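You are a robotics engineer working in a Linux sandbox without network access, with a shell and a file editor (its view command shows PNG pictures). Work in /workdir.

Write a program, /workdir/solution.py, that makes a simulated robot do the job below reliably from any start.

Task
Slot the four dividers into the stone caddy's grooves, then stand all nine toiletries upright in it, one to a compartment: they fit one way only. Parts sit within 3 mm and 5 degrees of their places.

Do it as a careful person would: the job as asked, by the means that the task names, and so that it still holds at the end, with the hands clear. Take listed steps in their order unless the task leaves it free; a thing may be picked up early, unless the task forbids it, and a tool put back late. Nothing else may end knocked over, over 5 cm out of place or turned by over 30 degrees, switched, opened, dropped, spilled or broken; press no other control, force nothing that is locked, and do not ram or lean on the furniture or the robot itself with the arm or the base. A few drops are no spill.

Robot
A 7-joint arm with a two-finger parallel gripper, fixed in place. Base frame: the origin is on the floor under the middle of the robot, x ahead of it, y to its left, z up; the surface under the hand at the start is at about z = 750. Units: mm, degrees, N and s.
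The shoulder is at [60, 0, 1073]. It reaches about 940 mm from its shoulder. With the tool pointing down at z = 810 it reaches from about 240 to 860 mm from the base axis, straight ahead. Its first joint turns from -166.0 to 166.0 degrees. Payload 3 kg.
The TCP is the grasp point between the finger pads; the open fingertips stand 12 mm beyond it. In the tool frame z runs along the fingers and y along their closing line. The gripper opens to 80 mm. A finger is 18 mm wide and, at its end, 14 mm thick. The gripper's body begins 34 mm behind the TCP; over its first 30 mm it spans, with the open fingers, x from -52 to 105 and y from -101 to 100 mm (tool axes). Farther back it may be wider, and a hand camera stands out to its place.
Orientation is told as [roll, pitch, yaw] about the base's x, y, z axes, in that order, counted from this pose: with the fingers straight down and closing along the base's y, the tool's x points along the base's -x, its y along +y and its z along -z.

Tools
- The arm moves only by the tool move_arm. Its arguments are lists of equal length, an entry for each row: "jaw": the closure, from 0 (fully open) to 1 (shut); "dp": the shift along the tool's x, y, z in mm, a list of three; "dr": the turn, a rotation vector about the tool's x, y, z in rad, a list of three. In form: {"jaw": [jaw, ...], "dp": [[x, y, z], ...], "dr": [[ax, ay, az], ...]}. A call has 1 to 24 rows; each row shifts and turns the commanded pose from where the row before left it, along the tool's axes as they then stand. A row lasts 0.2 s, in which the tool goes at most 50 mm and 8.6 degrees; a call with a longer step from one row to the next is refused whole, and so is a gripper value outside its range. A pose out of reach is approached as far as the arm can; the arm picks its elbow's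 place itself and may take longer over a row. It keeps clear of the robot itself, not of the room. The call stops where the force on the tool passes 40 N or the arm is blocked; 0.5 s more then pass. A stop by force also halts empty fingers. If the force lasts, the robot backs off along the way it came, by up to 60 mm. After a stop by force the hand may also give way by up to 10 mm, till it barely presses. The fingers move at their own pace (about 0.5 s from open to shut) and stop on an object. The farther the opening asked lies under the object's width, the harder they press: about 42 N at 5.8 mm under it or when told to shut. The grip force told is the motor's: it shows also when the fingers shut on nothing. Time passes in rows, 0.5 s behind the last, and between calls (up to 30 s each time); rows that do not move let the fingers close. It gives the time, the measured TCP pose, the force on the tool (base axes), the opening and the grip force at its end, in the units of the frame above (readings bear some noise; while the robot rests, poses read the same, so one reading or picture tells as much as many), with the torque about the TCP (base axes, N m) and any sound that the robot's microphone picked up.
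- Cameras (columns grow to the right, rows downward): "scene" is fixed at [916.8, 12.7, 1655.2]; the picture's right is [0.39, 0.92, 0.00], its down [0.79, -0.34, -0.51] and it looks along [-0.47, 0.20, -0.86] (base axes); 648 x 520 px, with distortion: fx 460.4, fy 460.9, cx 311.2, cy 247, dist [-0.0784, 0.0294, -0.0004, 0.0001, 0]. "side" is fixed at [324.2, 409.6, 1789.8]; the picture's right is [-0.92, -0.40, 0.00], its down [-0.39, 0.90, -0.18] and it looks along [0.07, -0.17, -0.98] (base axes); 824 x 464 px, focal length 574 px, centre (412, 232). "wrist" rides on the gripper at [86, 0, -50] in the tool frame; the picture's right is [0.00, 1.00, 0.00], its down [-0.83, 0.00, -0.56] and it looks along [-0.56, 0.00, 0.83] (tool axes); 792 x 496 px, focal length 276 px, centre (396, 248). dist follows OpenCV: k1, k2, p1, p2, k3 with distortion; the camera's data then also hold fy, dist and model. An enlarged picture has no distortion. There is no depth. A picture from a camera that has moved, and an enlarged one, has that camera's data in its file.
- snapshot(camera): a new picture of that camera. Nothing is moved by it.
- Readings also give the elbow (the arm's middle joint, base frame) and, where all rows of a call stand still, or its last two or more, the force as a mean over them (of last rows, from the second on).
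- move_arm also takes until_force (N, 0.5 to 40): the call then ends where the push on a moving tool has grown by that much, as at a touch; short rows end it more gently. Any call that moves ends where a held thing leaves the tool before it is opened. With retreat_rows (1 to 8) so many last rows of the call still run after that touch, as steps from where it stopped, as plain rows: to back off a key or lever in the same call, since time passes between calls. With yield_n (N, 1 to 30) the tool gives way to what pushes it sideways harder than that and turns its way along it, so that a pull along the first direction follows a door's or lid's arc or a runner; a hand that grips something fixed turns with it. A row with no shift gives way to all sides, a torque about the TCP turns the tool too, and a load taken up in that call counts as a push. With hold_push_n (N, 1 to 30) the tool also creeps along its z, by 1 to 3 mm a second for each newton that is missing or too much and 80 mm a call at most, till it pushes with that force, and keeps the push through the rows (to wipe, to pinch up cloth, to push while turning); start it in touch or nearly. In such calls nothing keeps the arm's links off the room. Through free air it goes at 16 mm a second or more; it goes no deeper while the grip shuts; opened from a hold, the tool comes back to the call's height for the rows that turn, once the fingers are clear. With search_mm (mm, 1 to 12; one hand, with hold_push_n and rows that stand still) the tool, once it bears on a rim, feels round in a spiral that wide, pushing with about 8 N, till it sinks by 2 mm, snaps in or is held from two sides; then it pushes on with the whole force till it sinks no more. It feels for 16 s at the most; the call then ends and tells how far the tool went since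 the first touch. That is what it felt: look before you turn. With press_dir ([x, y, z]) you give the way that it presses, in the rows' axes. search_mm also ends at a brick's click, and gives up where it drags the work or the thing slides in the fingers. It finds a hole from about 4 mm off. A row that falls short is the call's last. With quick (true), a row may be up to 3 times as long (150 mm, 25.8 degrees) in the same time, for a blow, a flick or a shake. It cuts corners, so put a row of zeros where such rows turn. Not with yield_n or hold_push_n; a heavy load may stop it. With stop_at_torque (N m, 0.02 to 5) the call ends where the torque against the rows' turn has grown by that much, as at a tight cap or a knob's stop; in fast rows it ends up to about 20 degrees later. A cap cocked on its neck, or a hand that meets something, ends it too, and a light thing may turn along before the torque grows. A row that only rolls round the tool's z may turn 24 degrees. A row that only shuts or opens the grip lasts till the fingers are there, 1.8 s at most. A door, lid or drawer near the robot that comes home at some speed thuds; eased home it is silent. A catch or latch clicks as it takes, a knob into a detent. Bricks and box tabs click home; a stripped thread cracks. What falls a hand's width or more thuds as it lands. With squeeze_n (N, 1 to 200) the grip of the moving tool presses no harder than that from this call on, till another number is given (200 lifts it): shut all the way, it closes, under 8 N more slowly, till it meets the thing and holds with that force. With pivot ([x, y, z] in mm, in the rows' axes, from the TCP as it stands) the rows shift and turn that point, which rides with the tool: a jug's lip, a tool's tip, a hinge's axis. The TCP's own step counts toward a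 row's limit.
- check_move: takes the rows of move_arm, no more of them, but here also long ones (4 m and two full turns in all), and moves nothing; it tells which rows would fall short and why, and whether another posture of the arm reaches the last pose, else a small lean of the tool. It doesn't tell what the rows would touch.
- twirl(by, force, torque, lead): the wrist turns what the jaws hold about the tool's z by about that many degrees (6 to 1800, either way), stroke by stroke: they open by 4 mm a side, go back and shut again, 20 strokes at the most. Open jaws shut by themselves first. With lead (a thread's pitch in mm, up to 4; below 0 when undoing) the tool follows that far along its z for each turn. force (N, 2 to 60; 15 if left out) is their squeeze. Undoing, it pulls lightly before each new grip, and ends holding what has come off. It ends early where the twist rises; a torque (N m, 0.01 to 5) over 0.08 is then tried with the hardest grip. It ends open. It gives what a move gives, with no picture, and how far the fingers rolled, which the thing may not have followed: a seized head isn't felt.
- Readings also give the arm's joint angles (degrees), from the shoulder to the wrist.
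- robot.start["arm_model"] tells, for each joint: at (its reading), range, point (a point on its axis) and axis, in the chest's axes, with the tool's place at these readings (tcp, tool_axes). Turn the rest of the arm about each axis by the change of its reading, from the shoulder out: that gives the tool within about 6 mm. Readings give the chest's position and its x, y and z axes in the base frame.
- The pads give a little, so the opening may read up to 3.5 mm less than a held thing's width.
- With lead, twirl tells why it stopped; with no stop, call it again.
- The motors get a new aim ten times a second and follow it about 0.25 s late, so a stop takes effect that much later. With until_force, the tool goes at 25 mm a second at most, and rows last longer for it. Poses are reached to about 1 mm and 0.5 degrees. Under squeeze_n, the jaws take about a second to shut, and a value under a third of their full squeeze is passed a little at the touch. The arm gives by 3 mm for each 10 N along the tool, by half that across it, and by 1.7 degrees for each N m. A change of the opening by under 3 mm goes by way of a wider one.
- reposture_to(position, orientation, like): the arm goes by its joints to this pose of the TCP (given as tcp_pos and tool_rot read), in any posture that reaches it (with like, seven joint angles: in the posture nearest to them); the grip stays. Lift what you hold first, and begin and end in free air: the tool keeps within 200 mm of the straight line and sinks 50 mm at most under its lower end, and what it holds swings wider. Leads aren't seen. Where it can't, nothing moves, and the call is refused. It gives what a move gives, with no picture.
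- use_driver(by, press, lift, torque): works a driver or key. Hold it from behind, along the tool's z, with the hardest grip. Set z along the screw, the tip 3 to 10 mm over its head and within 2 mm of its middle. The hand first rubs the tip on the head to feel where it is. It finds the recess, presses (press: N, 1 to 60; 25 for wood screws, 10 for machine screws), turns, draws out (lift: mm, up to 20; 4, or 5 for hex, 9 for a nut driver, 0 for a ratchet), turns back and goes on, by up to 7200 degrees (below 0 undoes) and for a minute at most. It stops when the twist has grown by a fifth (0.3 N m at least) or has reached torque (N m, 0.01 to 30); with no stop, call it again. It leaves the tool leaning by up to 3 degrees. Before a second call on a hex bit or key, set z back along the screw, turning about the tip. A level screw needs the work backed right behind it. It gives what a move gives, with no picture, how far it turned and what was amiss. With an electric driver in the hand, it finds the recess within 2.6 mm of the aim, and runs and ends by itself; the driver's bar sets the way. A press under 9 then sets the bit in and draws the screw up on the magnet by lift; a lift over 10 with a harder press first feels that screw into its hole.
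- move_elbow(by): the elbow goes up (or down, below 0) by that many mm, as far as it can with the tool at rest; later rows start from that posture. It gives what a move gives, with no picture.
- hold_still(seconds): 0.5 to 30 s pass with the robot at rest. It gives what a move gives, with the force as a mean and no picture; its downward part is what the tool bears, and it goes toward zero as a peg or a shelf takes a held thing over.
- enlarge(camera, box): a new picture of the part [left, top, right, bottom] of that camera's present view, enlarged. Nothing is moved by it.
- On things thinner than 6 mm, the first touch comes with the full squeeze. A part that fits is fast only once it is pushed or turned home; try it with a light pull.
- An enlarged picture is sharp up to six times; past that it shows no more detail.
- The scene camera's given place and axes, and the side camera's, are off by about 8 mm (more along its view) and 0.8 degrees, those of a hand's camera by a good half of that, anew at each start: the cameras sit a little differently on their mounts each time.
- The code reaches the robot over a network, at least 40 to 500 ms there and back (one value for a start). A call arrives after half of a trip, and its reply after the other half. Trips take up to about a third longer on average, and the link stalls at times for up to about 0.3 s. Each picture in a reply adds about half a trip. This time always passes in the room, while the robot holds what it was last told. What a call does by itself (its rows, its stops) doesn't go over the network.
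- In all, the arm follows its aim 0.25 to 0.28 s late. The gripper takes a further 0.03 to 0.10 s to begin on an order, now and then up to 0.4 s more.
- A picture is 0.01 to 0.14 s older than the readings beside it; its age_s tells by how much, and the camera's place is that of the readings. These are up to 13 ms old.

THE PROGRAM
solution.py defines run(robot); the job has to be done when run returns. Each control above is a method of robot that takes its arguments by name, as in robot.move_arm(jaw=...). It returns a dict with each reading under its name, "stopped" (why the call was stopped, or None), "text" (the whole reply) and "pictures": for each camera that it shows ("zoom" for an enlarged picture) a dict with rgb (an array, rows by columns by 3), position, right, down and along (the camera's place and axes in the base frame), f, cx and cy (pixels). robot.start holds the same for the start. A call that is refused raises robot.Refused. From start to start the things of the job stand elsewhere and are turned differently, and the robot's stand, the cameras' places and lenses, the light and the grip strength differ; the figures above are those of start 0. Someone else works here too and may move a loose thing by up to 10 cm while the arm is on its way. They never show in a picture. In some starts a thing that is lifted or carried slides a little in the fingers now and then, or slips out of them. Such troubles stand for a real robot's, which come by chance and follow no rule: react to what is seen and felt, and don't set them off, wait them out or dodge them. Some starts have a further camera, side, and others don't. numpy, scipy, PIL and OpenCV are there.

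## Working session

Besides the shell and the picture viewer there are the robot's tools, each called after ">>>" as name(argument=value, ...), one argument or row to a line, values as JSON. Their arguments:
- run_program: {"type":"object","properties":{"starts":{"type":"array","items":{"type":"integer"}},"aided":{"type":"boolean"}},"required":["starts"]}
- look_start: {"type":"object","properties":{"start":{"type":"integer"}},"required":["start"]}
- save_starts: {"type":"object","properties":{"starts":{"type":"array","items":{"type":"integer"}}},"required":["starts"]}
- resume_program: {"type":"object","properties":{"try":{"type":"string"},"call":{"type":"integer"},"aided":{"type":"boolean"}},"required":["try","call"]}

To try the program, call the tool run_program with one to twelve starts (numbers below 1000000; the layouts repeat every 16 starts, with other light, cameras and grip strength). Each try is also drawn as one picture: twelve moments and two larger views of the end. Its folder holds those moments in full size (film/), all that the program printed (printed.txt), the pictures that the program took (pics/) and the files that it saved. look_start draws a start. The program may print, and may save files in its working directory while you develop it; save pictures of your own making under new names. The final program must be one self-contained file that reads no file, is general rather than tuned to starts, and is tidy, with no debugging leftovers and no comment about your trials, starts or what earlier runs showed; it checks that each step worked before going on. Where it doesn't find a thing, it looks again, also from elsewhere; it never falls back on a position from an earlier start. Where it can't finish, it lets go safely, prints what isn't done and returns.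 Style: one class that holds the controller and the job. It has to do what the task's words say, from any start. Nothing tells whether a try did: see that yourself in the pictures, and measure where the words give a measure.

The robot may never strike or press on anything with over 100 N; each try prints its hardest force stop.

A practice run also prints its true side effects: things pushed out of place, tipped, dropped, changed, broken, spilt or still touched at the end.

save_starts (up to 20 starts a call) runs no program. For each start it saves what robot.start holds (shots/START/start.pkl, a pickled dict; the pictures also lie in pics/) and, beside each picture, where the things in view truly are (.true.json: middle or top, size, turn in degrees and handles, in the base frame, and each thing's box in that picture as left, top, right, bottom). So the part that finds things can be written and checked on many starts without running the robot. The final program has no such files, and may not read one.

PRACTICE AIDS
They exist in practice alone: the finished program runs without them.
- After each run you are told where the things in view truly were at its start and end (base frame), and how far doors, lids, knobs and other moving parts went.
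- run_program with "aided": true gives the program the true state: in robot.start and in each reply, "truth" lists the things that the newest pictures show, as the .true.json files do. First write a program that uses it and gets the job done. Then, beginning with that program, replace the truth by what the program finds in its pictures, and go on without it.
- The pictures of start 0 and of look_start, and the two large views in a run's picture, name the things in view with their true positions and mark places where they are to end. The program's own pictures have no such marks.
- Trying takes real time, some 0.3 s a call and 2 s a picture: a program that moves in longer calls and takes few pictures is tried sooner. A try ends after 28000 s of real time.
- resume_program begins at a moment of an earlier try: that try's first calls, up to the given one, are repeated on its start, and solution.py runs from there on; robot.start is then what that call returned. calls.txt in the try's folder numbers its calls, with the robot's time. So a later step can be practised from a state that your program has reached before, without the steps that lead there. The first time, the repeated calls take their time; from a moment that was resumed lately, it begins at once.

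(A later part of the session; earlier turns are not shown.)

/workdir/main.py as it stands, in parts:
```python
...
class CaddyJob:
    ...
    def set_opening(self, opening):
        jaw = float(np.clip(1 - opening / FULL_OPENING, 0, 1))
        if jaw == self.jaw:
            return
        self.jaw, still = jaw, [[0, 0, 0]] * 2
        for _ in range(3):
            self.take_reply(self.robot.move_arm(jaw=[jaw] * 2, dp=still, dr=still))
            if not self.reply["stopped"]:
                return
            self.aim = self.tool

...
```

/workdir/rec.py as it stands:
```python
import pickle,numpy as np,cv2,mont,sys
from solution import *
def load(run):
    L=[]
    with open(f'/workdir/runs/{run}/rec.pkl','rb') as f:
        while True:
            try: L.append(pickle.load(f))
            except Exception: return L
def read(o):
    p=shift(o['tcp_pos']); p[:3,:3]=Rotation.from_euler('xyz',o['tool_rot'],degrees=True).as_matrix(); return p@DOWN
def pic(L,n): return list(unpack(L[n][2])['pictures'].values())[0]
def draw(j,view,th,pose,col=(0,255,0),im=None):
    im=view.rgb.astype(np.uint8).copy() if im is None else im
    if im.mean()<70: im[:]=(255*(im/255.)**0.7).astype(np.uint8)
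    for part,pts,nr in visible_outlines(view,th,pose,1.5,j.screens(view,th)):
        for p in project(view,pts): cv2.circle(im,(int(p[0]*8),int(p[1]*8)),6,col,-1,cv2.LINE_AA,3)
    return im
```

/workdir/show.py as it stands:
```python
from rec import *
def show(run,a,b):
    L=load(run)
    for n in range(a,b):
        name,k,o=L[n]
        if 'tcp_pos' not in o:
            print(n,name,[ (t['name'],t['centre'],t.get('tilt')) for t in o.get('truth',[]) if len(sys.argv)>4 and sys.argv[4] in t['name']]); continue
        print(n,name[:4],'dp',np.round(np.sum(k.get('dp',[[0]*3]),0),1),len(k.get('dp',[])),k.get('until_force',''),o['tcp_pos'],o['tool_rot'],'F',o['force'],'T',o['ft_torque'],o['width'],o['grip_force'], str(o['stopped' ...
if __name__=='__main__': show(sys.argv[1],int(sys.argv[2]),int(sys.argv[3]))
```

```bash
cd /workdir; ls runs; ls runs/012_start7; head -150 runs/012_start7/out.txt | cut -c1-220
```

```text
002_start1
003_start1
004_start1
005_start0
005_start6
005_start9
006_start0
007_start0
008_start1
008_start10
008_start2
008_start5
008_start7
009_start2
010_start10
011_start0
012_start10
012_start7
calls.txt
close_1075.pkl
close_114.pkl
close_1212.pkl
close_1226.pkl
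close_1480.pkl
close_1494.pkl
close_1620.pkl
close_676.pkl
close_809.pkl
close_940.pkl
film
film.png
out.txt
pics
plan_366.pkl
plan_393.pkl
printed.txt
rec.pkl
seek_1218.pkl
seek_1486.pkl
solution.py
cfg {}
     caddy support 0.96
     caddy support 0.78
     caddy support 0.94
     caddy support 0.93
     caddy support 0.94
     caddy support 0.95
     caddy support 0.95
     caddy support 0.89
#14 p7 t36 calib 7 0.26 [ -1.7   3.1 -12.7] [640.4 342.5 758.4] -44.92
#34 p17 t79 survey F:hair=0.88 F:talc=0.59 F:rose=0.16 F:scen=0.63 F:nail=0.71 F:cott=0.85 F:soap=0.88 F:lip =0.64 F:cold=0.67 long=0.46 long=0.54 shor=0.42 shor=0.48 cold=0.64 lip =0.60 soap=0.88 cott=0.89 nail=0.63 sce
      long divider [ 100.5 -122.2    0. ] tilt 0.0 yaw -180.0 ERR [ 1.3 -1.  -0.6] ttilt 0 True
      long divider [ -99.9 -164.2   -0. ] tilt 0.0 yaw 0.0 ERR [ 0.7 -1.2 -0.6] ttilt 0 True
      short divider [ 100.4 -164.2    0. ] tilt 0.0 yaw -180.0 ERR [ 0.6 -0.7 -0.6] ttilt 180 True
      short divider [ -99.7 -122.2    0. ] tilt 0.0 yaw 0.0 ERR [ 0.6 -0.6 -0.6] ttilt 180 True
      cold cream jar [324.2  17.1  -9. ] tilt 0.0 yaw 41.1 ERR [ 2.1 -1.4 -0.6] ttilt 0 True
      lip balm [-331.6  -19.7   -9. ] tilt 0.0 yaw 37.6 ERR [-0.3 -1.4 -0.6] ttilt 0 True
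      soap carton [-218.9   35.1    0. ] tilt 0.0 yaw 92.0 ERR [ 0.2 -1.1 -0.6] ttilt 0 True
      cotton bud box [362.3 -39.4  12.5] tilt 90.0 yaw 16.1 ERR [ 1.2 -0.2 -0.1] ttilt 90 False
      nail polish [ 264.9 -183.3    0. ] tilt 0.0 yaw 86.3 ERR [ 0.6 -0.3 -0.6] ttilt 0 True
      scent bottle [-176.7  -67.     0. ] tilt 0.0 yaw -130.9 ERR [ 0.9 -1.2 -0.6] ttilt 0 True
      rose water bottle [ 19.3 125.3  -8.9] tilt 0.4 yaw 171.9 ERR [ 0.4 -0.8 -0.5] ttilt 0 True
      talc tin [-351.2   47.9   -9. ] tilt 0.0 yaw 96.1 ERR [ 0.5 -0.6 -0.6] ttilt 0 True
      hair oil bottle [-228.6 -169.9   -0. ] tilt 0.0 yaw 43.6 ERR [ 0.6 -1.4 -0.6] ttilt 0 True
#34 p17 t79 MOVE long divider to [  0. -35.  10.] up 1.0 cost 6.0 tilt 0/0 w 4/16 tcp [-0.  0. 26.] cpu 0
#36 p18 t88   refit long divider 0.50 [ 101.  -122.3   -0. ] tilt 0.0 yaw 180.0 ERR [ 1.6 -1.4 -0.6] ttilt 0
#46 p19 t107   grip 0.59 d [ 3.1 -0.2 -0.6] [-0.   0.1 -0. ] seen [-0.  -0.1 -0.4] [-0.   0.4  0. ] w 3.6 F [ 0.2 -0.2  0. ]  -179.9 ERR [ 0.3 -0.7 -0.6] ttilt 0
#50 p20 t117   hold 0.81 local [0.1 0.1 0.4] [ 0.  -0.5 -0. ]  -0.2 ERR [ 0.1 -0.3 -0.7] ttilt 0
#72 p20 t155   lower True steps 21 off [-0.   0.4  0.4] F [-1.1 -0.3  5. ] maxlat 2.0 maxT 0.11  
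#76 p21 t162   refit long divider 0.94 [ -0.  -35.2  10. ] tilt 0.0 yaw 0.2 ERR [ 0.5 -0.5 -0.6] ttilt 0
#76 p21 t162 MOVE rose water bottle to [-378.9 -110.9   -9. ] up 1.0 cost 5.7 tilt 10/10 w 20/48 tcp [-0. -0. 90.] cpu 1
#79 p22 t170   refit rose water bottle 0.29 [ 19.6 124.8  -9. ] tilt 0.0 yaw 171.9 ERR [ 0.4 -0.9 -0.6] ttilt 0
#89 p23 t187   grip 0.04 d [ 1.2 -0.   2. ] [-0.   0.1 -0. ] seen [-0.2  0.2  1.5] [-0.1  0.8  0. ] w 19.5 F [ 0.9 -0.2  2.9]  172.2 ERR [ 4.5 -2.6 -0.6] ttilt 1
#93 p24 t199   hold 0.04 0.10 0.12 0.07 local [-0.6 -0.3  0.5] [ 0.1 -1.6 -0. ] SLID [-0.6 -0.3  0.5] [ 0.1 -1.6 -0. ]  -165.0 ERR [ 7.8 -1.  -0.9] ttilt 0
#102 p24 t217   lower True steps 7 off [0.5 0.2 0.6] F [-0.4 -0.3  3.5] maxlat 0.5 maxT 0.04  
#106 p25 t223   refit rose water bottle 0.05 [-378.3 -111.1   -9. ] tilt 0.0 yaw -160.9 ERR [ 8.  -1.1 -0.6] ttilt 0
#114 p29 t239   closely rose water bottle True guess [-378.9 -110.9   -9. ] tilt 0.0 yaw -165.1 ERR [ 7.8 -0.5 -0.6] ttilt 0 -> [-384.  -116.    -9.2] tilt 0.1 yaw -145.4 ERR [ 0.7 -0.5 -0.8] ttilt 0 True
#114 p29 t239 MOVE long divider to [ 0.  9. 10.] up 1.0 cost 2.7 tilt 0/0 w 4/16 tcp [-0.  0. 26.] cpu 0
#116 p30 t246   refit long divider 0.64 [-100.5 -163.8    0. ] tilt 0.0 yaw 0.0 ERR [ 0.5 -0.6 -0.6] ttilt 0
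#126 p31 t265   grip 0.67 d [ 0.2 -0.2 -0.1] [-0.  -0.1 -0. ] seen [ 0.  -0.1 -0.1] [-0. -0.  0.] w 3.6 F [-0.1 -0.3  0. ]  0.2 ERR [ 0.7 -0.4 -0.6] ttilt 0
#129 p32 t272   hold 0.83 local [0.1 0.  0.5] [ 0.  -0.4 -0.1]  0.3 ERR [ 0.3 -0.2 -0.3] ttilt 0
#151 p32 t310   lower True steps 21 off [-0.3  0.3  1. ] F [-3.  -2.   7.7] maxlat 3.6 maxT 0.05  
#155 p33 t317   refit long divider 0.93 [ 0.   9.4 10. ] tilt 0.0 yaw 0.1 ERR [ 1.  -0.9 -0.6] ttilt 0
#155 p33 t317 MOVE short divider to [39.  0. 10.] up 1.0 cost 1.3 tilt 0/0 w 4/16 tcp [-14.   0.  26.] cpu 0
#157 p34 t321   refit short divider 0.60 [  99.4 -164.1    0. ] tilt 0.0 yaw 179.9 ERR [-0.1  0.  -0.6] ttilt 180
#167 p35 t340   grip 0.60 d [ 0.1 -0.2 -0.9] [-0. -0. -0.] seen [ 0.1 -0.1 -0.2] [-0.  -0.2  0. ] w 3.5 F [-0.1 -0.1  0.4]  -179.8 ERR [ 0.2 -0.6 -0.6] ttilt 180
#170 p36 t348   hold 0.57 local [-0.2 -0.   0.5] [ 0.   0.4 -0.1]  90.1 ERR [-0.1 -0.3 -0.8] ttilt 180
#192 p36 t385   lower True steps 21 off [0.1 0.2 1.1] F [-2.3  0.2  6.7] maxlat 2.4 maxT 0.20  
#196 p37 t393   refit short divider 0.78 [39.2  0.  10. ] tilt 0.0 yaw 90.2 ERR [ 0.2 -1.2 -0.6] ttilt 180
#196 p37 t393 MOVE short divider to [-25.   0.  10.] up 1.0 cost 2.0 tilt 10/10 w 4/16 tcp [-14.  -0.  26.] cpu 0
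#198 p38 t397   refit short divider 0.71 [-100.  -121.8    0. ] tilt 0.0 yaw -0.0 ERR [ 0.6 -0.1 -0.6] ttilt 180
#208 p39 t417   grip 0.77 d [-0.1 -0.2 -0.3] [-0.  0. -0.] seen [ 0.1 -0.1 -0.7] [-0.  -0.2  0. ] w 3.4 F [ 0.3 -0.4 -0.1]  0.3 ERR [ 0.3 -0.6 -0.6] ttilt 180
#211 p40 t424   hold 0.57 0.38 0.62 0.59 local [-0.   0.   0.5] [ 0.   0.1 -0. ]  90.1 ERR [-0.2 -0.1 -0.2] ttilt 180
#233 p40 t462   lower True steps 21 off [0.6 0.1 0.8] F [-2.9 -1.2  8.4] maxlat 3.4 maxT 0.12  
#237 p41 t470   refit short divider 0.77 [-24.7   0.   10. ] tilt 0.0 yaw 90.1 ERR [-0.  -0.1 -0.6] ttilt 180
#237 p41 t470 MOVE cold cream jar to [ 7. 38. 10.] up 1.0 cost 12.2 tilt 20/20 w 51/63 tcp [-0. -0. 48.] cpu 0
#240 p42 t478   refit cold cream jar 0.91 [322.8  16.5  -9. ] tilt 0.0 yaw 41.0 ERR [ 0.6 -0.8 -0.6] ttilt 0
#250 p43 t496   grip 0.30 d [-1.1  0.1 -0.7] [-0.  -0.1  0. ] seen [-0.3  0.  -0.2] [-0.   0.8  0. ] w 49.9 F [ 0.1 -0.1  0.1]  41.4 ERR [ 0.4  1.2 -0.5] ttilt 0
#253 p44 t505   hold 0.74 local [ 1.8 -0.4 -0.8] [ 0.  -0.6 -0. ] SLID [ 1.8 -0.4 -0.8] [ 0.  -0.6 -0. ]  30.5 ERR [ 0.4 -1.1 -0. ] ttilt 0
#276 p44 t544   lower True steps 21 off [0.1 0.4 1. ] F [-0.5 -0.9  5.1] maxlat 1.4 maxT 0.11  
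#280 p45 t551   refit cold cream jar 0.78 [ 6.8 39.2 10.1] tilt 0.0 yaw 28.6 ERR [-0.1 -0.5 -0.5] ttilt 0
#280 p45 t551 MOVE lip balm to [ 57. -51.  10.] up 1.0 cost 2.9 tilt 10/10 w 25/37 tcp [ 0. -0. 57.] cpu 1
#282 p46 t556   refit lip balm 0.67 [-331.5  -18.9   -9. ] tilt 0.0 yaw 37.7 ERR [ 0.3 -0.8 -0.6] ttilt 0
#292 p47 t575   grip 0.57 d [-1.4 -0.3 -0.1] [ 0.  -0.2 -0. ] seen [-1.5 -0.1  0.2] [ 0.1  2.4 -0. ] w 24.0 F [-0. -0.  0.]  37.8 ERR [ 0.1 -0.2 -0.4] ttilt 0
#296 p48 t585   hold 0.62 local [ 0.  -0.1  0. ] [-0.   0.1  0. ]  0.4 ERR [ 0.8 -0.3 -0. ] ttilt 0
#317 p48 t623   lower True steps 20 off [ 0.1 -0.   0.7] F [-1.  -0.7  4.1] maxlat 1.2 maxT 0.06  
#321 p49 t629   refit lip balm 0.31 [ 57.4 -51.4  10. ] tilt 0.0 yaw 5.2 ERR [-0.3 -0.5 -0.6] ttilt 0
#321 p49 t629 MOVE soap carton to [57. 38. 10.] up 1.0 cost 3.4 tilt 0/0 w 51/63 tcp [ 0. -0. 68.] cpu 0
#323 p50 t634   refit soap carton 0.93 [-218.9   35.2    0. ] tilt 0.0 yaw 91.7 ERR [ 0.2 -0.  -0.6] ttilt 0
#323 p50 t634   refit scent bottle 0.28 [-176.6  -67.    -0. ] tilt 0.0 yaw -130.2 ERR [ 1.  -1.3 -0.6] ttilt 0
#333 p51 t651   grip 0.92 d [-0.7 -0.2 -0.7] [ 0.  -0.1  0. ] seen [ 0.2 -0.  -0. ] [ 0.  -0.2  0.1] w 50.6 F [-0.3  0.   0.5]  92.1 ERR [ 0.1  0.2 -0.6] ttilt 0
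#336 p52 t659   hold 0.91 local [-0.3 -0.   0.1] [ 0.   0.3 -0. ]  0.5 ERR [ 0.1 -0.6 -0.5] ttilt 0
#357 p52 t695   lower True steps 20 off [-0.5 -0.2  1. ] F [-0.6  0.1  3.3] maxlat 0.6 maxT 0.10  
#361 p53 t702   refit soap carton 0.86 [57.6 38.  10.1] tilt 0.0 yaw -0.2 ERR [ 0.  -0.2 -0.5] ttilt 0
#366 p55 t711 label cotton bud box True [362.3 -39.4  12.5] tilt 90.0 yaw 16.1 ERR [ 1.2 -0.2 -0.1] ttilt 90
#366 p55 t711 MOVE cotton bud box to [276.1 -17.   21.5] up 0.0 cost 77.3 tilt 10/10 w 51/63 tcp [ 9.5 -0.  33. ] cpu 1
#368 p56 t714   refit cotton bud box 0.95 [361.9 -39.9  12.5] tilt 90.0 yaw -62.1 ERR [ 0.6 -0.3 -0.1] ttilt 90
#378 p57 t734   grip 0.87 d [ 0.7 -0.1 -1.9] [0. 0. 0.] seen [ 0.1 -0.1 -0.2] [ 0.  -0.   0.1] w 50.7 F [-0.  -0.2  0.1]  -52.2 ERR [-0.2  0.  -0.8] ttilt 90
#381 p58 t742   hold 0.87 local [ 0.1 -0.  -0. ] [-0.   0.1 -0. ]  173.8 ERR [ 0.4 -0.2 -1. ] ttilt 90
#389 p58 t756   lower True steps 7 off [ 0.8 -0.2  0.2] F [-1.5 -0.4  5.7] maxlat 1.6 maxT 0.09  
#393 p59 t764 MOVE cotton bud box to [247.4 -44.6   0. ] up 1.0 cost 22.8 tilt 45/45 w 51/63 tcp [ 9.5 -0.  54. ] cpu 0
#395 p60 t768   refit cotton bud box 0.94 [237.   -6.6  21.5] tilt 90.0 yaw 55.1 ERR [ 0.6 -0.6 -0.1] ttilt 90
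#405 p61 t787   grip 0.89 d [ 1.  -0.1 -1.8] [-0.  -0.1  0. ] seen [-0.1 -0.1  0.1] [-0.1  0.2  0.1] w 50.7 F [ 0.1 -0.   0. ]  75.4 ERR [ 0.4 -0.4 -0.1] ttilt 90
#408 p62 t795   hold 0.89 local [-0. -0.  0.] [-0.  -0.1  0. ]  -44.9 ERR [ 0.1 -0.3 -0.4] ttilt 1
#416 p62 t809   lower True steps 7 off [0.1 0.4 0.6] F [-1.4 -0.1  4.8] maxlat 1.4 maxT 0.05  
#420 p63 t816 MOVE cotton bud box to [-50.  38.  10.] up 1.0 cost 0.1 tilt 0/0 w 51/63 tcp [-0. -0. 68.] cpu 0
#423 p64 t826   refit cotton bud box 0.88 [247.5 -44.8  -0. ] tilt 0.0 yaw -44.8 ERR [ 0.1 -1.  -0.6] ttilt 0
#433 p65 t845   grip 0.89 d [ 1.5 -0.1 -1.1] [-0.1  0.2  0. ] seen [ 0.1 -0.1 -0.1] [-0.2  0.   0.1] w 50.4 F [-0.3  0.1  1.1]  -44.7 ERR [ 0.2 -1.  -0.4] ttilt 0
#436 p66 t853   hold 0.88 local [ 0.1 -0.  -0. ] [ 0.  -0.1 -0. ]  0.2 ERR [-0.4 -0.6  0.3] ttilt 0
#457 p66 t891   lower True steps 20 off [-0.1 -0.6  1.1] F [-0.3 -0.2  3.6] maxlat 0.5 maxT 0.07  
#461 p67 t897   refit cotton bud box 0.92 [-49.3  37.5  10.1] tilt 0.0 yaw -0.2 ERR [-0.  -0.1 -0.6] ttilt 0
#461 p67 t897 MOVE nail polish to [ 57. -13.  10.] up 1.0 cost 0.2 tilt 0/0 w 15/27 tcp [-0. -0. 68.] cpu 0
#463 p68 t901   refit nail polish 0.63 [ 264.3 -183.3   -0. ] tilt 0.0 yaw 85.7 ERR [ 0.1  0.1 -0.6] ttilt 0
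#473 p69 t919   grip 0.56 d [ 1.   0.  -0.7] [-0.  0.  0.] seen [-0.3 -0.  -0.1] [-0.1  0.5  0. ] w 14.2 F [-0.2 -0.2  0.1]  86.0 ERR [ 0.1 -0.5 -0.5] ttilt 0
#476 p70 t926   hold 0.60 local [ 1.5 -0.1 -0.5] [ 0.  -0.9 -0. ] SLID [ 1.5 -0.1 -0.5] [ 0.  -0.9 -0. ]  -179.9 ERR [-0.1 -0.4 -0.3] ttilt 0
#498 p70 t966   lower True steps 20 off [-0.  -0.4  1.4] F [0.5 0.4 3.5] maxlat 0.6 maxT 0.10  
#502 p71 t972   refit nail polish 0.62 [ 57.3 -12.4  10. ] tilt 0.0 yaw 177.4 ERR [ 0.2 -0.8 -0.6] ttilt 0
#502 p71 t972 MOVE scent bottle to [-50. -51.  10.] up 1.0 cost 0.1 tilt 0/0 w 18/30 tcp [ 0.  0. 78.] cpu 0
#504 p72 t977   refit scent bottle 0.66 [-176.9  -66.6    0. ] tilt 0.0 yaw -130.5 ERR [ 1.2 -0.8 -0.6] ttilt 0
#514 p73 t994   grip 0.66 d [-0.9 -0.4 -1.1] [ 0.1 -0.3  0. ] seen [ 1.3 -0.1 -1.1] [ 0.1 -0.7  0. ] w 17.4 F [0.3 0.3 0.4]  -130.0 ERR [ 0.4 -0.1 -0.6] ttilt 0
#517 p74 t1000   hold 0.66 local [-0.1  0.   0.1] [-0.   0.2  0. ]  -179.7 ERR [ 0.5 -0.3 -0.4] ttilt 0
#538 p74 t1036   lower True steps 20 off [0.  0.  0.6] F [ 0.2 -0.4  2.7] maxlat 0.4 maxT 0.07  
#542 p75 t1043   refit scent bottle 0.51 [-49.5 -50.8  10. ] tilt 0.0 yaw -179.2 ERR [ 0.5 -0.5 -0.6] ttilt 0
#542 p75 t1043 MOVE rose water bottle to [  7. -51.  10.] up 1.0 cost 0.0 tilt 0/0 w 20/64 tcp [ 0. -0. 90.] cpu 0
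#544 p76 t1047   refit rose water bottle 0.40 [-384.3 -115.9   -9. ] tilt 0.0 yaw -145.7 ERR [ 0.5 -0.3 -0.6] ttilt 0
#554 p77 t1065   grip 0.00 d [-0.5  0.   0.2] [0.  0.1 0. ] seen [-0.6  0.  -0.2] [0. 0. 0.] w 19.4 F [ 0.  -0.1  1.9]  -145.2 ERR [-7.   8.4 -0.6] ttilt 1
#558 p78 t1075   hold 0.02 0.08 0.08 0.09 local [-0.   0.1  1.4] [-0.   0.5 -0. ] SLID [-0.   0.1  1.4] [-0.   0.5 -0. ]  -179.4 ERR [-1.  10.3 -2.3] ttilt 1
#602 p78 t1153   lower False steps 42 off [ 2.6 -4.6 29.2] F [0.2 0.3 2.1] maxlat 2.2 maxT 0.23 HOPS [((29.5), [-0.4, -0.0, 5.2], [-0.07, 0.09, 0.01]), ((29.5), [-0.6, 1.2, 5.3], [-0.01, 0.13, -0.03]), ((29.4), [0.0, 0.1
#605 p79 t1158   hold 0.01 0.07 0.06 0.08 local [-0.5  0.   1.6] [0.  0.5 0. ] SLID [-0.5  0.   1.6] [0.  0.5 0. ]  -179.4 ERR [-0.5 10.7 -2. ] ttilt 0
#649 p79 t1236   lower False steps 42 off [ 4.4  0.4 30. ] F [-0.4  0.1  0.4] maxlat 2.1 maxT 0.11 HOPS [((29.2), [-0.6, 0.7, 5.8], [0.03, 0.04, 0.02]), ((29.1), [-0.7, 0.9, 4.8], [0.01, 0.07, -0.01]), ((29.3), [-1.1, -0
Setback: the rose water bottle doesn't go into its place.
#651 p80 t1239   hold 0.01 0.06 0.05 0.09 local [-1.3  0.2  2.2] [-0.   0.4 -0. ] SLID [-1.3  0.2  2.2] [-0.   0.4 -0. ]  -179.4 ERR [-0.6 11.8 -3.4] ttilt 0
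#654 p81 t1246   hold 0.00 0.07 0.09 0.08 local [-0.6 -0.   1.5] [-0.  -0.6  0. ] SLID [-0.6 -0.   1.5] [-0.  -0.6  0. ]  -134.9 ERR [-8.4  8.1 -2.5] ttilt 0
#664 p81 t1268   lower True steps 8 off [ 0.3  0.8 -0.7] F [-0.6 -0.7  4.9] maxlat 0.9 maxT 0.05  
#668 p82 t1274   refit rose water bottle 0.02 [-364.2 -111.5   -9. ] tilt 0.0 yaw -134.8 ERR [-9.2  9.6 -0.6] ttilt 0
#676 p86 t1294   closely rose water bottle True guess [-362.9 -110.9   -9. ] tilt 0.0 yaw -135.1 ERR [-7.8  9.2 -0.6] ttilt 0 -> [-349.9 -111.5   -9.2] tilt 0.0 yaw 179.2 ERR [ 1.  -0.4 -0.8] ttilt 0 True
#682 p89 t1310 survey rose=0.47 talc=0.54 hair=0.87
#682 p89 t1310 MOVE rose water bottle to [  7. -51.  10.] up 1.0 cost 0.1 tilt 0/0 w 20/64 tcp [ 0. -0. 90.] cpu 0
#684 p90 t1316   refit rose water bottle 0.41 [-349.8 -111.7   -9. ] tilt 0.0 yaw 178.4 ERR [ 0.9 -0.6 -0.6] ttilt 0
#694 p91 t1333   grip 0.03 d [-0.1 -0.   0.2] [-0.  -0.1  0. ] seen [-3.6 -0.1  1.1] [ 0.   2.3 -0. ] w 19.8 F [-0.4 -0.9  3.4]  178.9 ERR [-0.2 -3.6 -0.6] ttilt 0
#698 p92 t1344   hold 0.05 0.09 0.10 0.09 local [ 0.   0.2 -0.1] [-0.1  0.9  0. ] SLID [ 0.   0.2 -0.1] [-0.1  0.9  0. ]  -179.5 ERR [-0.1 -3.5 -0.6] ttilt 0
#741 p92 t1419   lower False steps 41 off [ 2.8 -5.3 31.3] F [-0.  -0.3 -0.1] maxlat 1.7 maxT 0.23 HOPS [((31.0), [-1.7, -0.5, 5.2], [-0.07, 0.13, -0.02]), ((31.1), [0.3, -1.2, 3.5], [-0.13, 0.02, 0.02]), ((31.0), [0.1, 
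#744 p93 t1424   hold 0.04 0.07 0.08 0.08 local [ 1.5 -0.  -1.5] [-0.   0.4  0. ] SLID [ 1.5 -0.  -1.5] [-0.   0.4  0. ]  -179.5 ERR [-0.1 -4.9  0.3] ttilt 1
#786 p93 t1499   lower False steps 40 off [ 4.4 -1.8 32.9] F [-0.2 -0.1 -0.2] maxlat 1.6 maxT 0.11 HOPS [((32.2), [0.0, 0.0, 3.0], [-0.05, 0.02, 0.06]), ((32.1), [-0.4, -1.1, 3.8], [-0.03, 0.02, 0.03]), ((32.2), [-0.2, 0
Setback: the rose water bottle doesn't go into its place.
#788 p94 t1502   hold 0.04 0.10 0.07 0.08 local [ 0.1  0.1 -0. ] [-0.   0.3  0. ]  -179.6 ERR [ 0.4 -3.3 -1.2] ttilt 0
#791 p95 t1510   hold 0.05 0.11 0.13 0.10 local [ 2.7 -0.1 -2.4] [ 0. -1. -0.] SLID [ 2.7 -0.1 -2.4] [ 0. -1. -0.]  -134.6 ERR [ 3.9 -4.   2. ] ttilt 0
#797 p95 t1525   lower True steps 4 off [2.3 0.3 3.6] F [ 0.4 -0.7  3.7] maxlat 0.8 maxT 0.05  
#801 p96 t1531   refit rose water bottle 0.02 [-355.4 -103.8   -9. ] tilt 0.0 yaw -136.5 ERR [ 4.5 -3.1 -0.6] ttilt 0
#809 p100 t1550   closely rose water bottle True guess [-354.9 -102.9   -9. ] tilt 0.0 yaw -135.1 ERR [ 5.5 -2.8 -0.6] ttilt 0 -> [-360.6 -104.8   -9.1] tilt 0.0 yaw -179.8 ERR [ 0.1 -0.1 -0.7] ttilt 0 True
#815 p103 t1566 survey rose=0.50 talc=0.55 hair=0.88
#815 p103 t1566 MOVE rose water bottle to [  7. -51.  10.] up 1.0 cost 0.1 tilt 0/0 w 20/64 tcp [-0.  0. 90.] cpu 0
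#817 p104 t1572   refit rose water bottle 0.40 [-360.7 -104.9   -9. ] tilt 0.0 yaw 179.4 ERR [-0.  -0.1 -0.6] ttilt 0
#827 p105 t1590   grip 0.04 d [0.3 0.  0.1] [-0.  -0.2  0. ] seen [ 1.7 -0.1 -0.9] [-0.  -1.4  0. ] w 19.7 F [ 0.5 -0.3  2.7]  179.9 ERR [ 0.6 -0.1 -0.6] ttilt 0
#831 p106 t1600   hold 0.05 0.10 0.09 0.11 local [ 0.1  0.  -0. ] [-0.   0.7 -0. ]  -179.6 ERR [ 0.8 -0.2 -0.6] ttilt 1
#873 p106 t1674   lower False steps 41 off [ 5.7  2.1 31.3] F [ 0.2 -0.2  0.1] maxlat 1.7 maxT 0.12 HOPS [((30.8), [-0.1, -0.4, 3.6], [-0.01, -0.06, -0.03]), ((31.0), [0.2, 0.9, 3.3], [0.02, -0.06, -0.06]), ((30.9), [-0.
#876 p107 t1679   hold 0.05 0.09 0.10 0.10 local [-0.   0.1  0. ] [-0.1  0.9 -0. ] SLID [-0.   0.1  0. ] [-0.1  0.9 -0. ]  -179.5 ERR [-0.4 -1.2 -0.7] ttilt 0
#916 p107 t1750   lower False steps 38 off [ 4.5 -3.  31.9] F [ 0.1 -0.1  0.3] maxlat 1.3 maxT 0.25 HOPS [((31.2), [-0.1, 0.0, 3.2], [0.01, -0.02, 0.01]), ((31.0), [0.0, -0.9, 5.1], [-0.24, 0.06, 0.01]), ((31.3), [-0.1, 
Setback: the rose water bottle doesn't go into its place.
#918 p108 t1753   hold 0.04 0.07 0.11 0.12 local [-0. -0. -0.] [ 0.  -0.3 -0. ]  -179.5 ERR [-0.   0.3 -0.5] ttilt 1
#921 p109 t1761   hold 0.04 0.09 0.10 0.10 local [ 0. -0.  0.] [0.  0.2 0. ]  -134.7 ERR [-0.5  0.3 -0.7] ttilt 0
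#928 p109 t1777   lower True steps 6 off [1.2 0.3 1. ] F [ 0.4 -0.7  3.5] maxlat 0.8 maxT 0.11  
#932 p110 t1783   refit rose water bottle 0.09 [-362.7 -112.1   -9. ] tilt 0.0 yaw -141.4 ERR [ 0.5 -0.8 -0.6] ttilt 0
#940 p114 t1803   closely rose water bottle True guess [-362.9 -110.9   -9. ] tilt 0.0 yaw -135.1 ERR [ 1.2  0.2 -0.6] ttilt 0 -> [-362.6 -111.8   -9.3] tilt 0.0 yaw -179.5 ERR [ 0.7 -0.7 -0.9] ttilt 0 True
#946 p117 t1818 survey rose=0.46 talc=0.49 hair=0.91
#946 p117 t1818 MOVE rose water bottle to [  7. -51.  10.] up 1.0 cost 0.1 tilt 0/0 w 20/64 tcp [-0. -0. 90.] cpu 0
#948 p118 t1825   refit rose water bottle 0.41 [-362.9 -112.1   -9. ] tilt 0.0 yaw 179.8 ERR [ 0.3 -0.7 -0.6] ttilt 0
#958 p119 t1842   grip 0.02 d [0.3 0.  0.4] [ 0. -0. -0.] seen [-1.1 -0.   0.7] [0.  0.7 0. ] w 19.6 F [-0.6 -0.2  3.2]  -179.8 ERR [ 0.2 -5.7 -0.6] ttilt 0
#962 p120 t1852   hold 0.03 0.06 0.09 0.10 local [-0.5  0.2  0.4] [-0.   0.3  0. ]  -179.7 ERR [-0.4 -5.4 -1. ] ttilt 0
#1003 p120 t1925   lower False steps 40 off [-0.9  0.6 31.7] F [-0.1 -0.3  0. ] maxlat 1.6 maxT 0.16 HOPS [((30.8), [-0.2, -0.0, 2.5], [0.03, 0.01, -0.02]), ((30.7), [-0.1, -0.1, 3.6], [0.02, 0.04, 0.0]), ((30.6), [-0.8,
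```

```bash
cd /workdir; sed -n '150,400p' runs/012_start7/out.txt | cut -c1-200 | grep -v "hold\|HOPS" | tail -42; python show.py 012_start7 1620 1633; cat t_see2.py | head -40; cat t_plan.py
```

```text
#1228 p150 t2370   refit rose water bottle 0.52 [-368.6 -112.6   -9. ] tilt 0.0 yaw 178.2 ERR [-0.1 -1.  -0.6] ttilt 0
#1238 p151 t2387   grip 0.07 d [ 0.8 -0.   0.4] [-0.  0. -0.] seen [-1.3 -0.3  1.4] [0.1 1.5 0. ] w 19.8 F [-0.6 -0.6  4. ]  178.5 ERR [ 0.3  2.1 -0.6] ttilt 1
Setback: the rose water bottle doesn't go into its place.
#1338 p156 t2573   lower True steps 4 off [ 2.2 -0.3  3.5] F [-0.7 -0.5  3.6] maxlat 0.9 maxT 0.15  
#1348 p160 t2593 survey rose=0.56 talc=0.52 hair=0.89
#1348 p160 t2593 MOVE rose water bottle to [  7. -51.  10.] up 1.0 cost 0.0 tilt 0/0 w 20/64 tcp [-0.  0. 90.] cpu 0
#1350 p161 t2599   refit rose water bottle 0.40 [-365.2 -112.8   -9. ] tilt 0.0 yaw -149.5 ERR [ 0.1 -0.6 -0.6] ttilt 0
#1360 p162 t2616   grip 0.04 d [1.  0.  0.5] [0.  0.1 0. ] seen [-1.5 -0.2 -1.1] [0.  1.4 0. ] w 19.8 F [-0.1 -0.7  4.3]  -149.4 ERR [ 1.4 -3.  -0.6] ttilt 0
Setback: the rose water bottle doesn't go into its place.
#1468 p166 t2816   lower True steps 8 off [ 0.  -0.  -0.9] F [-1.   0.4  5.1] maxlat 1.1 maxT 0.06  
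#1472 p167 t2823   refit rose water bottle 0.08 [-364.8 -110.9   -9. ] tilt 0.0 yaw -135.4 ERR [ 0.8 -0.4 -0.6] ttilt 0
#1480 p171 t2842   closely rose water bottle False guess [-362.9 -110.9   -9. ] tilt 0.0 yaw -135.1 ERR [ 2.2 -1.8 -0.6] ttilt 0 -> None True
#1494 p178 t2879   closely rose water bottle True guess [-364.9 -111.    -9.1] tilt 0.3 yaw 179.0 ERR [ 0.6 -0.8 -0.7] ttilt 0 -> [-364.8 -110.8   -9.2] tilt 0.0 yaw -179.6 ERR [ 0.8 -0.4 -0.8] ttilt 
#1494 p178 t2879   seek rose water bottle [-364.8 -110.8   -9.2] tilt 0.0 yaw -179.6 ERR [ 0.8 -0.4 -0.8] ttilt 0 cpu 4
#1494 p178 t2879 survey talc=0.55 hair=0.90 F:rose=0.50
      rose water bottle [-364.8 -110.8   -9.2] tilt 0.0 yaw -179.6 ERR [ 0.8 -0.4 -0.8] ttilt 0 True
#1494 p178 t2879 MOVE rose water bottle to [  7. -51.  10.] up 1.0 cost 0.1 tilt 0/0 w 20/40 tcp [-0.  0. 90.] cpu 0
#1496 p179 t2884   refit rose water bottle 0.38 [-364.7 -110.6   -9. ] tilt 0.0 yaw -178.8 ERR [ 1.  -0.3 -0.6] ttilt 0
#1506 p180 t2901   grip 0.16 d [ 1.8  0.  -0.2] [-0.   0.2 -0. ] seen [ 1.5 -0.4 -0.6] [ 0.1  0.2 -0. ] w 19.2 F [ 0.2 -0.7  6.6]  -178.5 ERR [ 0.1 -0.2 -0.6] ttilt 0
Setback: the rose water bottle doesn't go into its place.
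#1607 p184 t3088   lower True steps 5 off [0.8 0.3 1.3] F [-0.4  0.1  2.9] maxlat 0.4 maxT 0.04  
#1611 p185 t3095   refit rose water bottle 0.14 [-362.9 -111.7   -9. ] tilt 0.0 yaw -131.5 ERR [ 0.5 -0.4 -0.6] ttilt 0
#1620 p189 t3117   closely rose water bottle True guess [-362.9 -110.9   -9. ] tilt 0.0 yaw -135.1 ERR [ 1.2  0.2 -0.6] ttilt 0 -> [-362.7 -112.    -9.1] tilt 0.0 yaw -118.6 ERR [ 0.5 -0.7 -0.7] ttilt
Setback: the arm didn't get there (None).
#1631 p194 t3144 survey rose=0.52 talc=0.57 hair=0.89
#1631 p194 t3144 MOVE rose water bottle to [  7. -51.  10.] up 1.0 cost 0.1 tilt 0/0 w 20/64 tcp [-0. -0. 90.] cpu 0
#1633 p195 t3150   refit rose water bottle 0.33 [-362.8 -111.9   -9. ] tilt 0.0 yaw -118.6 ERR [ 0.5 -0.6 -0.6] ttilt 0
#1643 p196 t3167   grip 0.18 d [0.8 0.  0.2] [-0. -0.  0.] seen [ 0.  -0.2 -0.1] [-0.  -0.4  0. ] w 19.5 F [-0.  -0.1  0.1]  -118.5 ERR [ 0.2 -0.1 -0.6] ttilt 0
#1669 p197 t3217   lower True steps 20 off [-0.  -0.2  1.8] F [-0.4 -0.5  5.5] maxlat 0.9 maxT 0.12  
#1673 p198 t3224   refit rose water bottle 0.47 [  6.9 -49.6  10. ] tilt 0.1 yaw -178.8 ERR [ 0.2 -0.6 -0.6] ttilt 0
#1673 p198 t3224 MOVE talc tin to [  7. -13.  10.] up 1.0 cost 1.7 tilt 0/0 w 26/38 tcp [ -0.  -0. 112.] cpu 1
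#1675 p199 t3229   refit talc tin 0.82 [-351.1   48.2   -9. ] tilt 0.0 yaw 95.4 ERR [ 0.8 -0.5 -0.6] ttilt 0
#1685 p200 t3245   grip 0.69 d [ 0.2 -0.3 -0.4] [0.1 0.2 0. ] seen [ 0.2 -0.1 -0. ] [ 0.  -0.1  0.1] w 25.4 F [ 0.3  0.3 -0.1]  95.7 ERR [ 0.5 -0.7 -0.6] ttilt 0
#1710 p201 t3295   lower True steps 20 off [-0.5  0.7  0.8] F [0.2 0.1 3.5] maxlat 0.5 maxT 0.07  
#1714 p202 t3300   refit talc tin 0.54 [  6.9 -12.1  10. ] tilt 0.0 yaw -0.4 ERR [-0.3 -0.  -0.6] ttilt 0
#1714 p202 t3300 MOVE hair oil bottle to [-50. -13.  10.] up 1.0 cost 0.0 tilt 0/0 w 20/48 tcp [ -0.   0. 108.] cpu 0
#1716 p203 t3305   refit hair oil bottle 0.57 [-229.1 -170.     0. ] tilt 0.0 yaw 43.8 ERR [ 0.1 -1.2 -0.6] ttilt 0
#1726 p204 t3321   grip 0.42 d [-0.  -0.1  1.1] [0.  0.1 0. ] seen [ 0.8 -0.4 -0.5] [0.2 0.  0. ] w 19.5 F [-0.1 -0.1  2.4]  44.2 ERR [ 0.3  0.4 -0.6] ttilt 0
#1750 p205 t3367   lower True steps 20 off [0.  0.8 0.6] F [-0.3 -0.2  3.1] maxlat 0.4 maxT 0.04  
#1754 p206 t3373   refit hair oil bottle 0.35 [-49.5 -12.9  10.1] tilt 0.0 yaw 31.2 ERR [ 0.3 -0.8 -0.5] ttilt 0
Done: four dividers and nine toiletries are in the caddy.
calls 1754 pics 206 sim 3372.6 real 2843 cpu 82
1620 enlarge []
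1621 move dp [ 222.1 -161.5 -127.7] 19  [571.3, 280.8, 1079.3] [0.2, 15.5, 45.1] F [0.6, 0.6, -0.2] T [-0.02, -0.03, -0.01] 79.8 0.1 None
1622 snapshot []
1623 move dp [  0. 230.  -0.] 10  [406.3, 442.9, 1082.1] [0.2, 15.5, 45.1] F [-1.0, 0.6, -0.9] T [0.01, -0.02, -0.04] 79.8 0.0 None
1624 snapshot []
1625 move dp [   0. -460.   -0.] 16  [735.1, 118.9, 1076.7] [0.2, 15.5, 45.1] F [-0.3, -0.4, 0.3] T [0.03, 0.01, 0.02] 79.8 0.0 None
1626 move dp [  1.3 224.9 -11. ] 10  [577.8, 277.7, 1088.9] [0.2, 14.9, 45.1] F [0.2, 0.4, 0.1] T [0.02, 0.0, 0.03] 79.8 0.0 None
1627 snapshot []
1628 move dp [ -0. 230.   0.] 10  [411.4, 439.3, 1091.1] [0.2, 14.9, 45.1] F [0.7, -0.4, 0.0] T [0.0, 0.01, -0.01] 79.8 0.0 None
1629 snapshot []
1630 move dp [  -0. -460.   -0.] 16  [739.1, 116.0, 1088.6] [0.2, 15.0, 45.1] F [0.1, 0.4, 0.5] T [-0.01, 0.01, 0.0] 79.8 0.0 None
1631 snapshot []
1632 move dp [-389.4  342.3  165.6] 21  [302.5, 516.7, 921.3] [-0.4, 0.0, 151.5] F [-1.3, -0.8, 0.0] T [-0.03, -0.04, 0.02] 79.8 0.1 None
from t_dbg import *
for s in (0,6,9):
    j,T,V,by=setup(s); W=[v for _,v in V[:3]]
    for th in j.toiletries[::-1]:
        t=time.time(); m=j.find_toiletry(th,W); tr=[x for x in T if x['name']==th.name][0]
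        if th.pose is None: print(th.name,'LOST',m); continue
        lab=''
        if len(th.parts)==1:
            vs=[v for t_,v in V if t_==th.name]
            th.pose,_=j.fit_thing(th,th.pose,vs,(4,4,2,1,1,5),(3,2,1))
            lab=[(round(a),round(h/th.height,2)) for a,h in (print_on(v,th,j.screens(v,th)) for v in vs)]
        print('  %-18s %.2f'%(th.name,m),apply(th.pose,(0,0,th.height/2))-tr['centre'],'tilt %.1f/%d yaw %.1f/%d  %.1fs'%(angle_between(th.pose[:3,2],UP),tr['tilt'],bearing(th.pose[:3,0])%180,tr['yaw']%180,time.time()-t),lab)
    D=[v for t,v in V if t=='div']
    for st in list(j.wooden_strips(W,29,4)):
        loc=apply(inv(j.caddy),st[:3,3]); t=time.time()
        ok=j.identify_divider(st@shift(0,0,-29),[D[0 if loc[0]<0 else 2]],W); print('strip',loc,ok,'%.1f'%(time.time()-t))
    print([None if d.pose is None else np.r_[apply(inv(j.caddy),d.pose[:3,3]),bearing(d.pose[:3,0])-by,d.pose[2,2]].round(1).tolist() for d in j.dividers])
import pickle,time,sys,json,glob,numpy as np
from main import *
np.set_printoptions(precision=1,suppress=True,linewidth=170)
class R: pass
def world(s,flip=0):
    st=pickle.load(open(f'shots/{s}/start.pkl','rb')); r=R(); r.start=st; j=CaddyJob(r)
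    T={}
    for f in glob.glob(f'shots/{s}/pics/*.true.json'):
        for t in json.load(open(f))['things']: T[t['name']]=t
    d=json.load(open(f'shots/{s}/pics/000_side.true.json'))['things'][0]; j.caddy=shift(d['centre'])@turn('z',d['yaw'])@shift(100,164,-15)
    for d,(u,v) in zip(j.dividers,((-100,-164),(100,-122),(100,-164),(-100,-122))):
        d.pose=j.caddy@shift(u,v,0)@turn('z',180*(u>0)); d.way_known=True; j.racks.append(apply(d.pose,RACK_SKIN))
    for th in j.toiletries:
        t=T[th.name]; R_=turn('z',t['yaw'])
        if t['tilt']>45:
            thick=t['foot_top_z'][1]-t['foot_top_z'][0]
            roll=0 if th.round or abs(thick-t['size'][1])<abs(thick-t['size'][0]) else 90
            R_=turn('z',t['yaw']+180*flip)@turn('x',90)@turn('z',roll)
        th.pose=placed(R_,(0,0,th.height/2),np.array(t['centre'])); th.way_known=True
        lv=j.levelled(th,th.pose)
        if lv is not None: th.pose=lv
    return j,any(T[th.name]['tilt']>45 for th in j.toiletries)
def fake_travel(j,goal):
    path=j.way_across(goal); levels=j.safe_levels(path)
    path=np.array([raised(p,max(level-p[2,3],0)) for p,level in zip(path,levels)]); span,roll,able=j.posture(path)
    j.tool=j.aim=goal; j.reply=dict(j.reply); j.reply['joint angles']=[0]*6+[j.posture(goal)[1]]
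    return '' if able.all() else '!%d/%d(sp%.0f)'%((~able).sum(),len(able),span.max())
if __name__=='__main__':
  for s in map(int,sys.argv[1:]) if sys.argv[1:] else range(16):
    for flip in (0,1):
        j,lying=world(s,flip)
        if flip and not lying: continue
        t0=time.time(); out=[]; n=0; worst=0
        for th in j.things:
            for k in range(8):
                if j.seated(th): break
                t=time.time(); m=j.next_move(th); worst=max(worst,time.time()-t)
                if m is None: out.append('NOWAY '+th.name); break
                a,b=m.thing.pose@m.approach,m.target@inv(m.hold)
                j.width=80; w=fake_travel(j,a); j.held,j.hold,j.width=m.thing,m.hold,m.width; w+=fake_travel(j,b); j.held=None
                m.thing.pose=m.target; n+=1
                ta,tb=[angle_between(x[:3,2],-UP) for x in (a,b)]
                if w or not j.seated(m.thing) or m.cost>9 or max(ta,tb)>15:
                    out.append('%s%s c%.0f t%.0f/%.0f s%.0f/%.0f%s'%(m.thing.name[:5],'' if j.seated(m.thing) else '->%s%s'%(apply(inv(j.caddy),m.target[:3,3])[:2].round().astype(int),'' if m.target[2,2]>.9 else 'L'),m.cost,ta,tb,j.posture(a)[0],j.posture(b)[0],w))
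        print(s,flip,'moves',n,'%.0fs worst %.1f'%(time.time()-t0,worst),'; '.join(out),flush=True)
```

```bash
cd /workdir; cat > /tmp/a.py <<'E'
from rec import *
import re,collections
for run in ('012_start7','012_start10'):
    L=load(run); C=collections.Counter()
    for n,(name,k,o) in enumerate(L):
        t=o.get('text','')
        if name=='move_arm':
            key=re.sub(r'-?[\d.]+','#',t.split('\n')[0])[:200]; C[key]+=1
            if C[key]<2: print(run,n,t[:700].replace('\n',' | '),'\n')
    print(C.most_common(12)); print(L[1621][2].keys())
    if run=='012_start7':
        for n in (1613,1615,1617,1619,1621,1625): print(n,L[n][2]['text'][:600].replace('\n',' | '))
E
PYTHONPATH=. python /tmp/a.py
```

```text
Traceback (most recent call last):
  File "/tmp/a.py", line 1, in <module>
    from rec import *
  File "/workdir/rec.py", line 1, in <module>
    import pickle,numpy as np,cv2,mont,sys
ModuleNotFoundError: No module named 'cv2'
```

```bash
cd /workdir; echo $PYTHONPATH; cp /tmp/a.py t_a.py; python t_a.py
```

```text
012_start7 1 time: 8.5 | tcp_pos: [577.9, 279.3, 1088.6] | tool_rot: [0.1, 15.2, 45.8] | force: [-0.6, 0.5, 0.0] | mean force: [-0.08, -0.42, 0.12] | ft_torque: [-0.01, -0.01, -0.02] | width: 80.1 | grip_force: 0.0 | joint angles: [38.5, 15.9, -10.1, 92.9, -1.7, 85.9, -17.0] | elbow: [197.9, 90.5, 1353.0] | joints allow a turn about the tool's z of: [140.0, -190.0] | chest position: [0.1, -0.0, 1072.9] | chest axes: [[1.0, 0.0, 0.0], [0.0, 1.0, 0.0], [0.0, 0.0, 1.0]] 

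[('time: #', 1548)]
dict_keys(['stopped', 'text', 'time', 'tcp_pos', 'tool_rot', 'force', 'mean force', 'ft_torque', 'width', 'grip_force', 'joint angles', 'elbow', "joints allow a turn about the tool's z of", 'chest position', 'chest axes', 'truth', 'pictures'])
1613 time: 3103.6 | tcp_pos: [281.3, 510.3, 959.8] | tool_rot: [-0.4, -9.6, -19.9] | force: [0.6, 0.2, -0.6] | mean force: [-0.11, 0.03, 0.16] | ft_torque: [0.01, 0.01, -0.01] | width: 79.8 | grip_force: 0.0 | joint angles: [26.8, 13.2, 43.1, 123.2, -24.6, 50.0, 105.5] | elbow: [153.0, 107.7, 1367.1] | joints allow a turn about the tool's z of: [10.0, -340.0] | chest position: [0.1, -0.0, 1072.9] | chest axes: [[1.0, 0.0, 0.0], [0.0, 1.0, 0.0], [0.0, 0.0, 1.0]]
1615 time: 3108.9 | tcp_pos: [368.4, 598.9, 965.0] | tool_rot: [0.6, 22.1, 65.1] | force: [-0.6, -0.1, 0.3] | mean force: [-0.15, -0.32, 0.16] | ft_torque: [-0.01, -0.02, 0.0] | width: 79.8 | grip_force: 0.1 | joint angles: [36.7, 53.2, 45.2, 63.6, -30.6, 97.7, 12.3] | elbow: [256.3, 221.1, 1216.4] | joints allow a turn about the tool's z of: [110.0, -230.0] | chest position: [0.1, -0.0, 1072.9] | chest axes: [[1.0, 0.0, 0.0], [0.0, 1.0, 0.0], [0.0, 0.0, 1.0]]
1617 time: 3112.1 | tcp_pos: [280.4, 478.2, 958.9] | tool_rot: [0.5, -9.9, 65.0] | force: [0.0, -0.3, -1.0] | mean force: [-0.25, -0.15, 0.3] | ft_torque: [0.0, -0.01, 0.01] | width: 79.8 | grip_force: 0.1 | joint angles: [-14.6, 10.6, 79.0, 137.2, -18.3, 32.1, 13.1] | elbow: [153.2, 61.2, 1380.3] | joints allow a turn about the tool's z of: [110.0, -250.0] | chest position: [0.1, -0.0, 1072.9] | chest axes: [[1.0, 0.0, 0.0], [0.0, 1.0, 0.0], [0.0, 0.0, 1.0]]
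1619 time: 3116.7 | tcp_pos: [338.7, 497.0, 960.5] | tool_rot: [0.2, -10.4, 149.8] | force: [0.5, 0.3, 0.1] | mean force: [0.09, -0.07, -0.05] | ft_torque: [0.03, 0.02, -0.05] | width: 79.8 | grip_force: 0.0 | joint angles: [-12.7, 42.3, 77.8, 118.9, -37.7, 56.6, -65.9] | elbow: [296.0, 26.3, 1295.4] | joints allow a turn about the tool's z of: [210.0, -160.0] | chest position: [0.1, -0.0, 1072.9] | chest axes: [[1.0, 0.0, 0.0], [0.0, 1.0, 0.0], [0.0, 0.0, 1.0]]
1621 time: 3124.5 | tcp_pos: [571.3, 280.8, 1079.3] | tool_rot: [0.2, 15.5, 45.1] | force: [0.6, 0.6, -0.2] | mean force: [0.05, -0.39, 0.24] | ft_torque: [-0.02, -0.03, -0.01] | width: 79.8 | grip_force: 0.1 | joint angles: [-19.9, 26.7, 60.7, 93.8, -23.9, 89.3, 0.0] | elbow: [253.4, 6.0, 1337.8] | joints allow a turn about the tool's z of: [120.0, -230.0] | chest position: [0.1, -0.0, 1072.9] | chest axes: [[1.0, 0.0, 0.0], [0.0, 1.0, 0.0], [0.0, 0.0, 1.0]]
1625 time: 3132.8 | tcp_pos: [735.1, 118.9, 1076.7] | tool_rot: [0.2, 15.5, 45.1] | force: [-0.3, -0.4, 0.3] | mean force: [0.43, -0.24, 0.25] | ft_torque: [0.03, 0.01, 0.02] | width: 79.8 | grip_force: 0.0 | joint angles: [-15.2, 45.1, 48.5, 61.5, -37.0, 100.4, -19.3] | elbow: [326.4, -9.3, 1256.9] | joints allow a turn about the tool's z of: [140.0, -190.0] | chest position: [0.1, -0.0, 1072.9] | chest axes: [[1.0, 0.0, 0.0], [0.0, 1.0, 0.0], [0.0, 0.0, 1.0]]
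012_start10 1 time: 9.5 | tcp_pos: [669.3, 310.1, 1087.8] | tool_rot: [0.0, 15.1, 45.9] | force: [0.3, -0.1, -0.4] | mean force: [-0.17, -0.2, 0.37] | ft_torque: [0.03, -0.02, 0.05] | width: 80.1 | grip_force: 0.1 | joint angles: [23.5, 38.1, 8.2, 58.6, -9.1, 98.2, -15.4] | elbow: [290.0, 112.2, 1269.6] | joints allow a turn about the tool's z of: [140.0, -200.0] | chest position: [-0.0, -0.0, 1073.0] | chest axes: [[1.0, 0.0, 0.0], [0.0, 1.0, 0.0], [0.0, 0.0, 1.0]] 

[('time: #', 4280)]
dict_keys(['stopped', 'text', 'time', 'tcp_pos', 'tool_rot', 'force', 'mean force', 'ft_torque', 'width', 'grip_force', 'joint angles', 'elbow', "joints allow a turn about the tool's z of", 'chest position', 'chest axes', 'stops so far', 'truth', 'pictures'])
```

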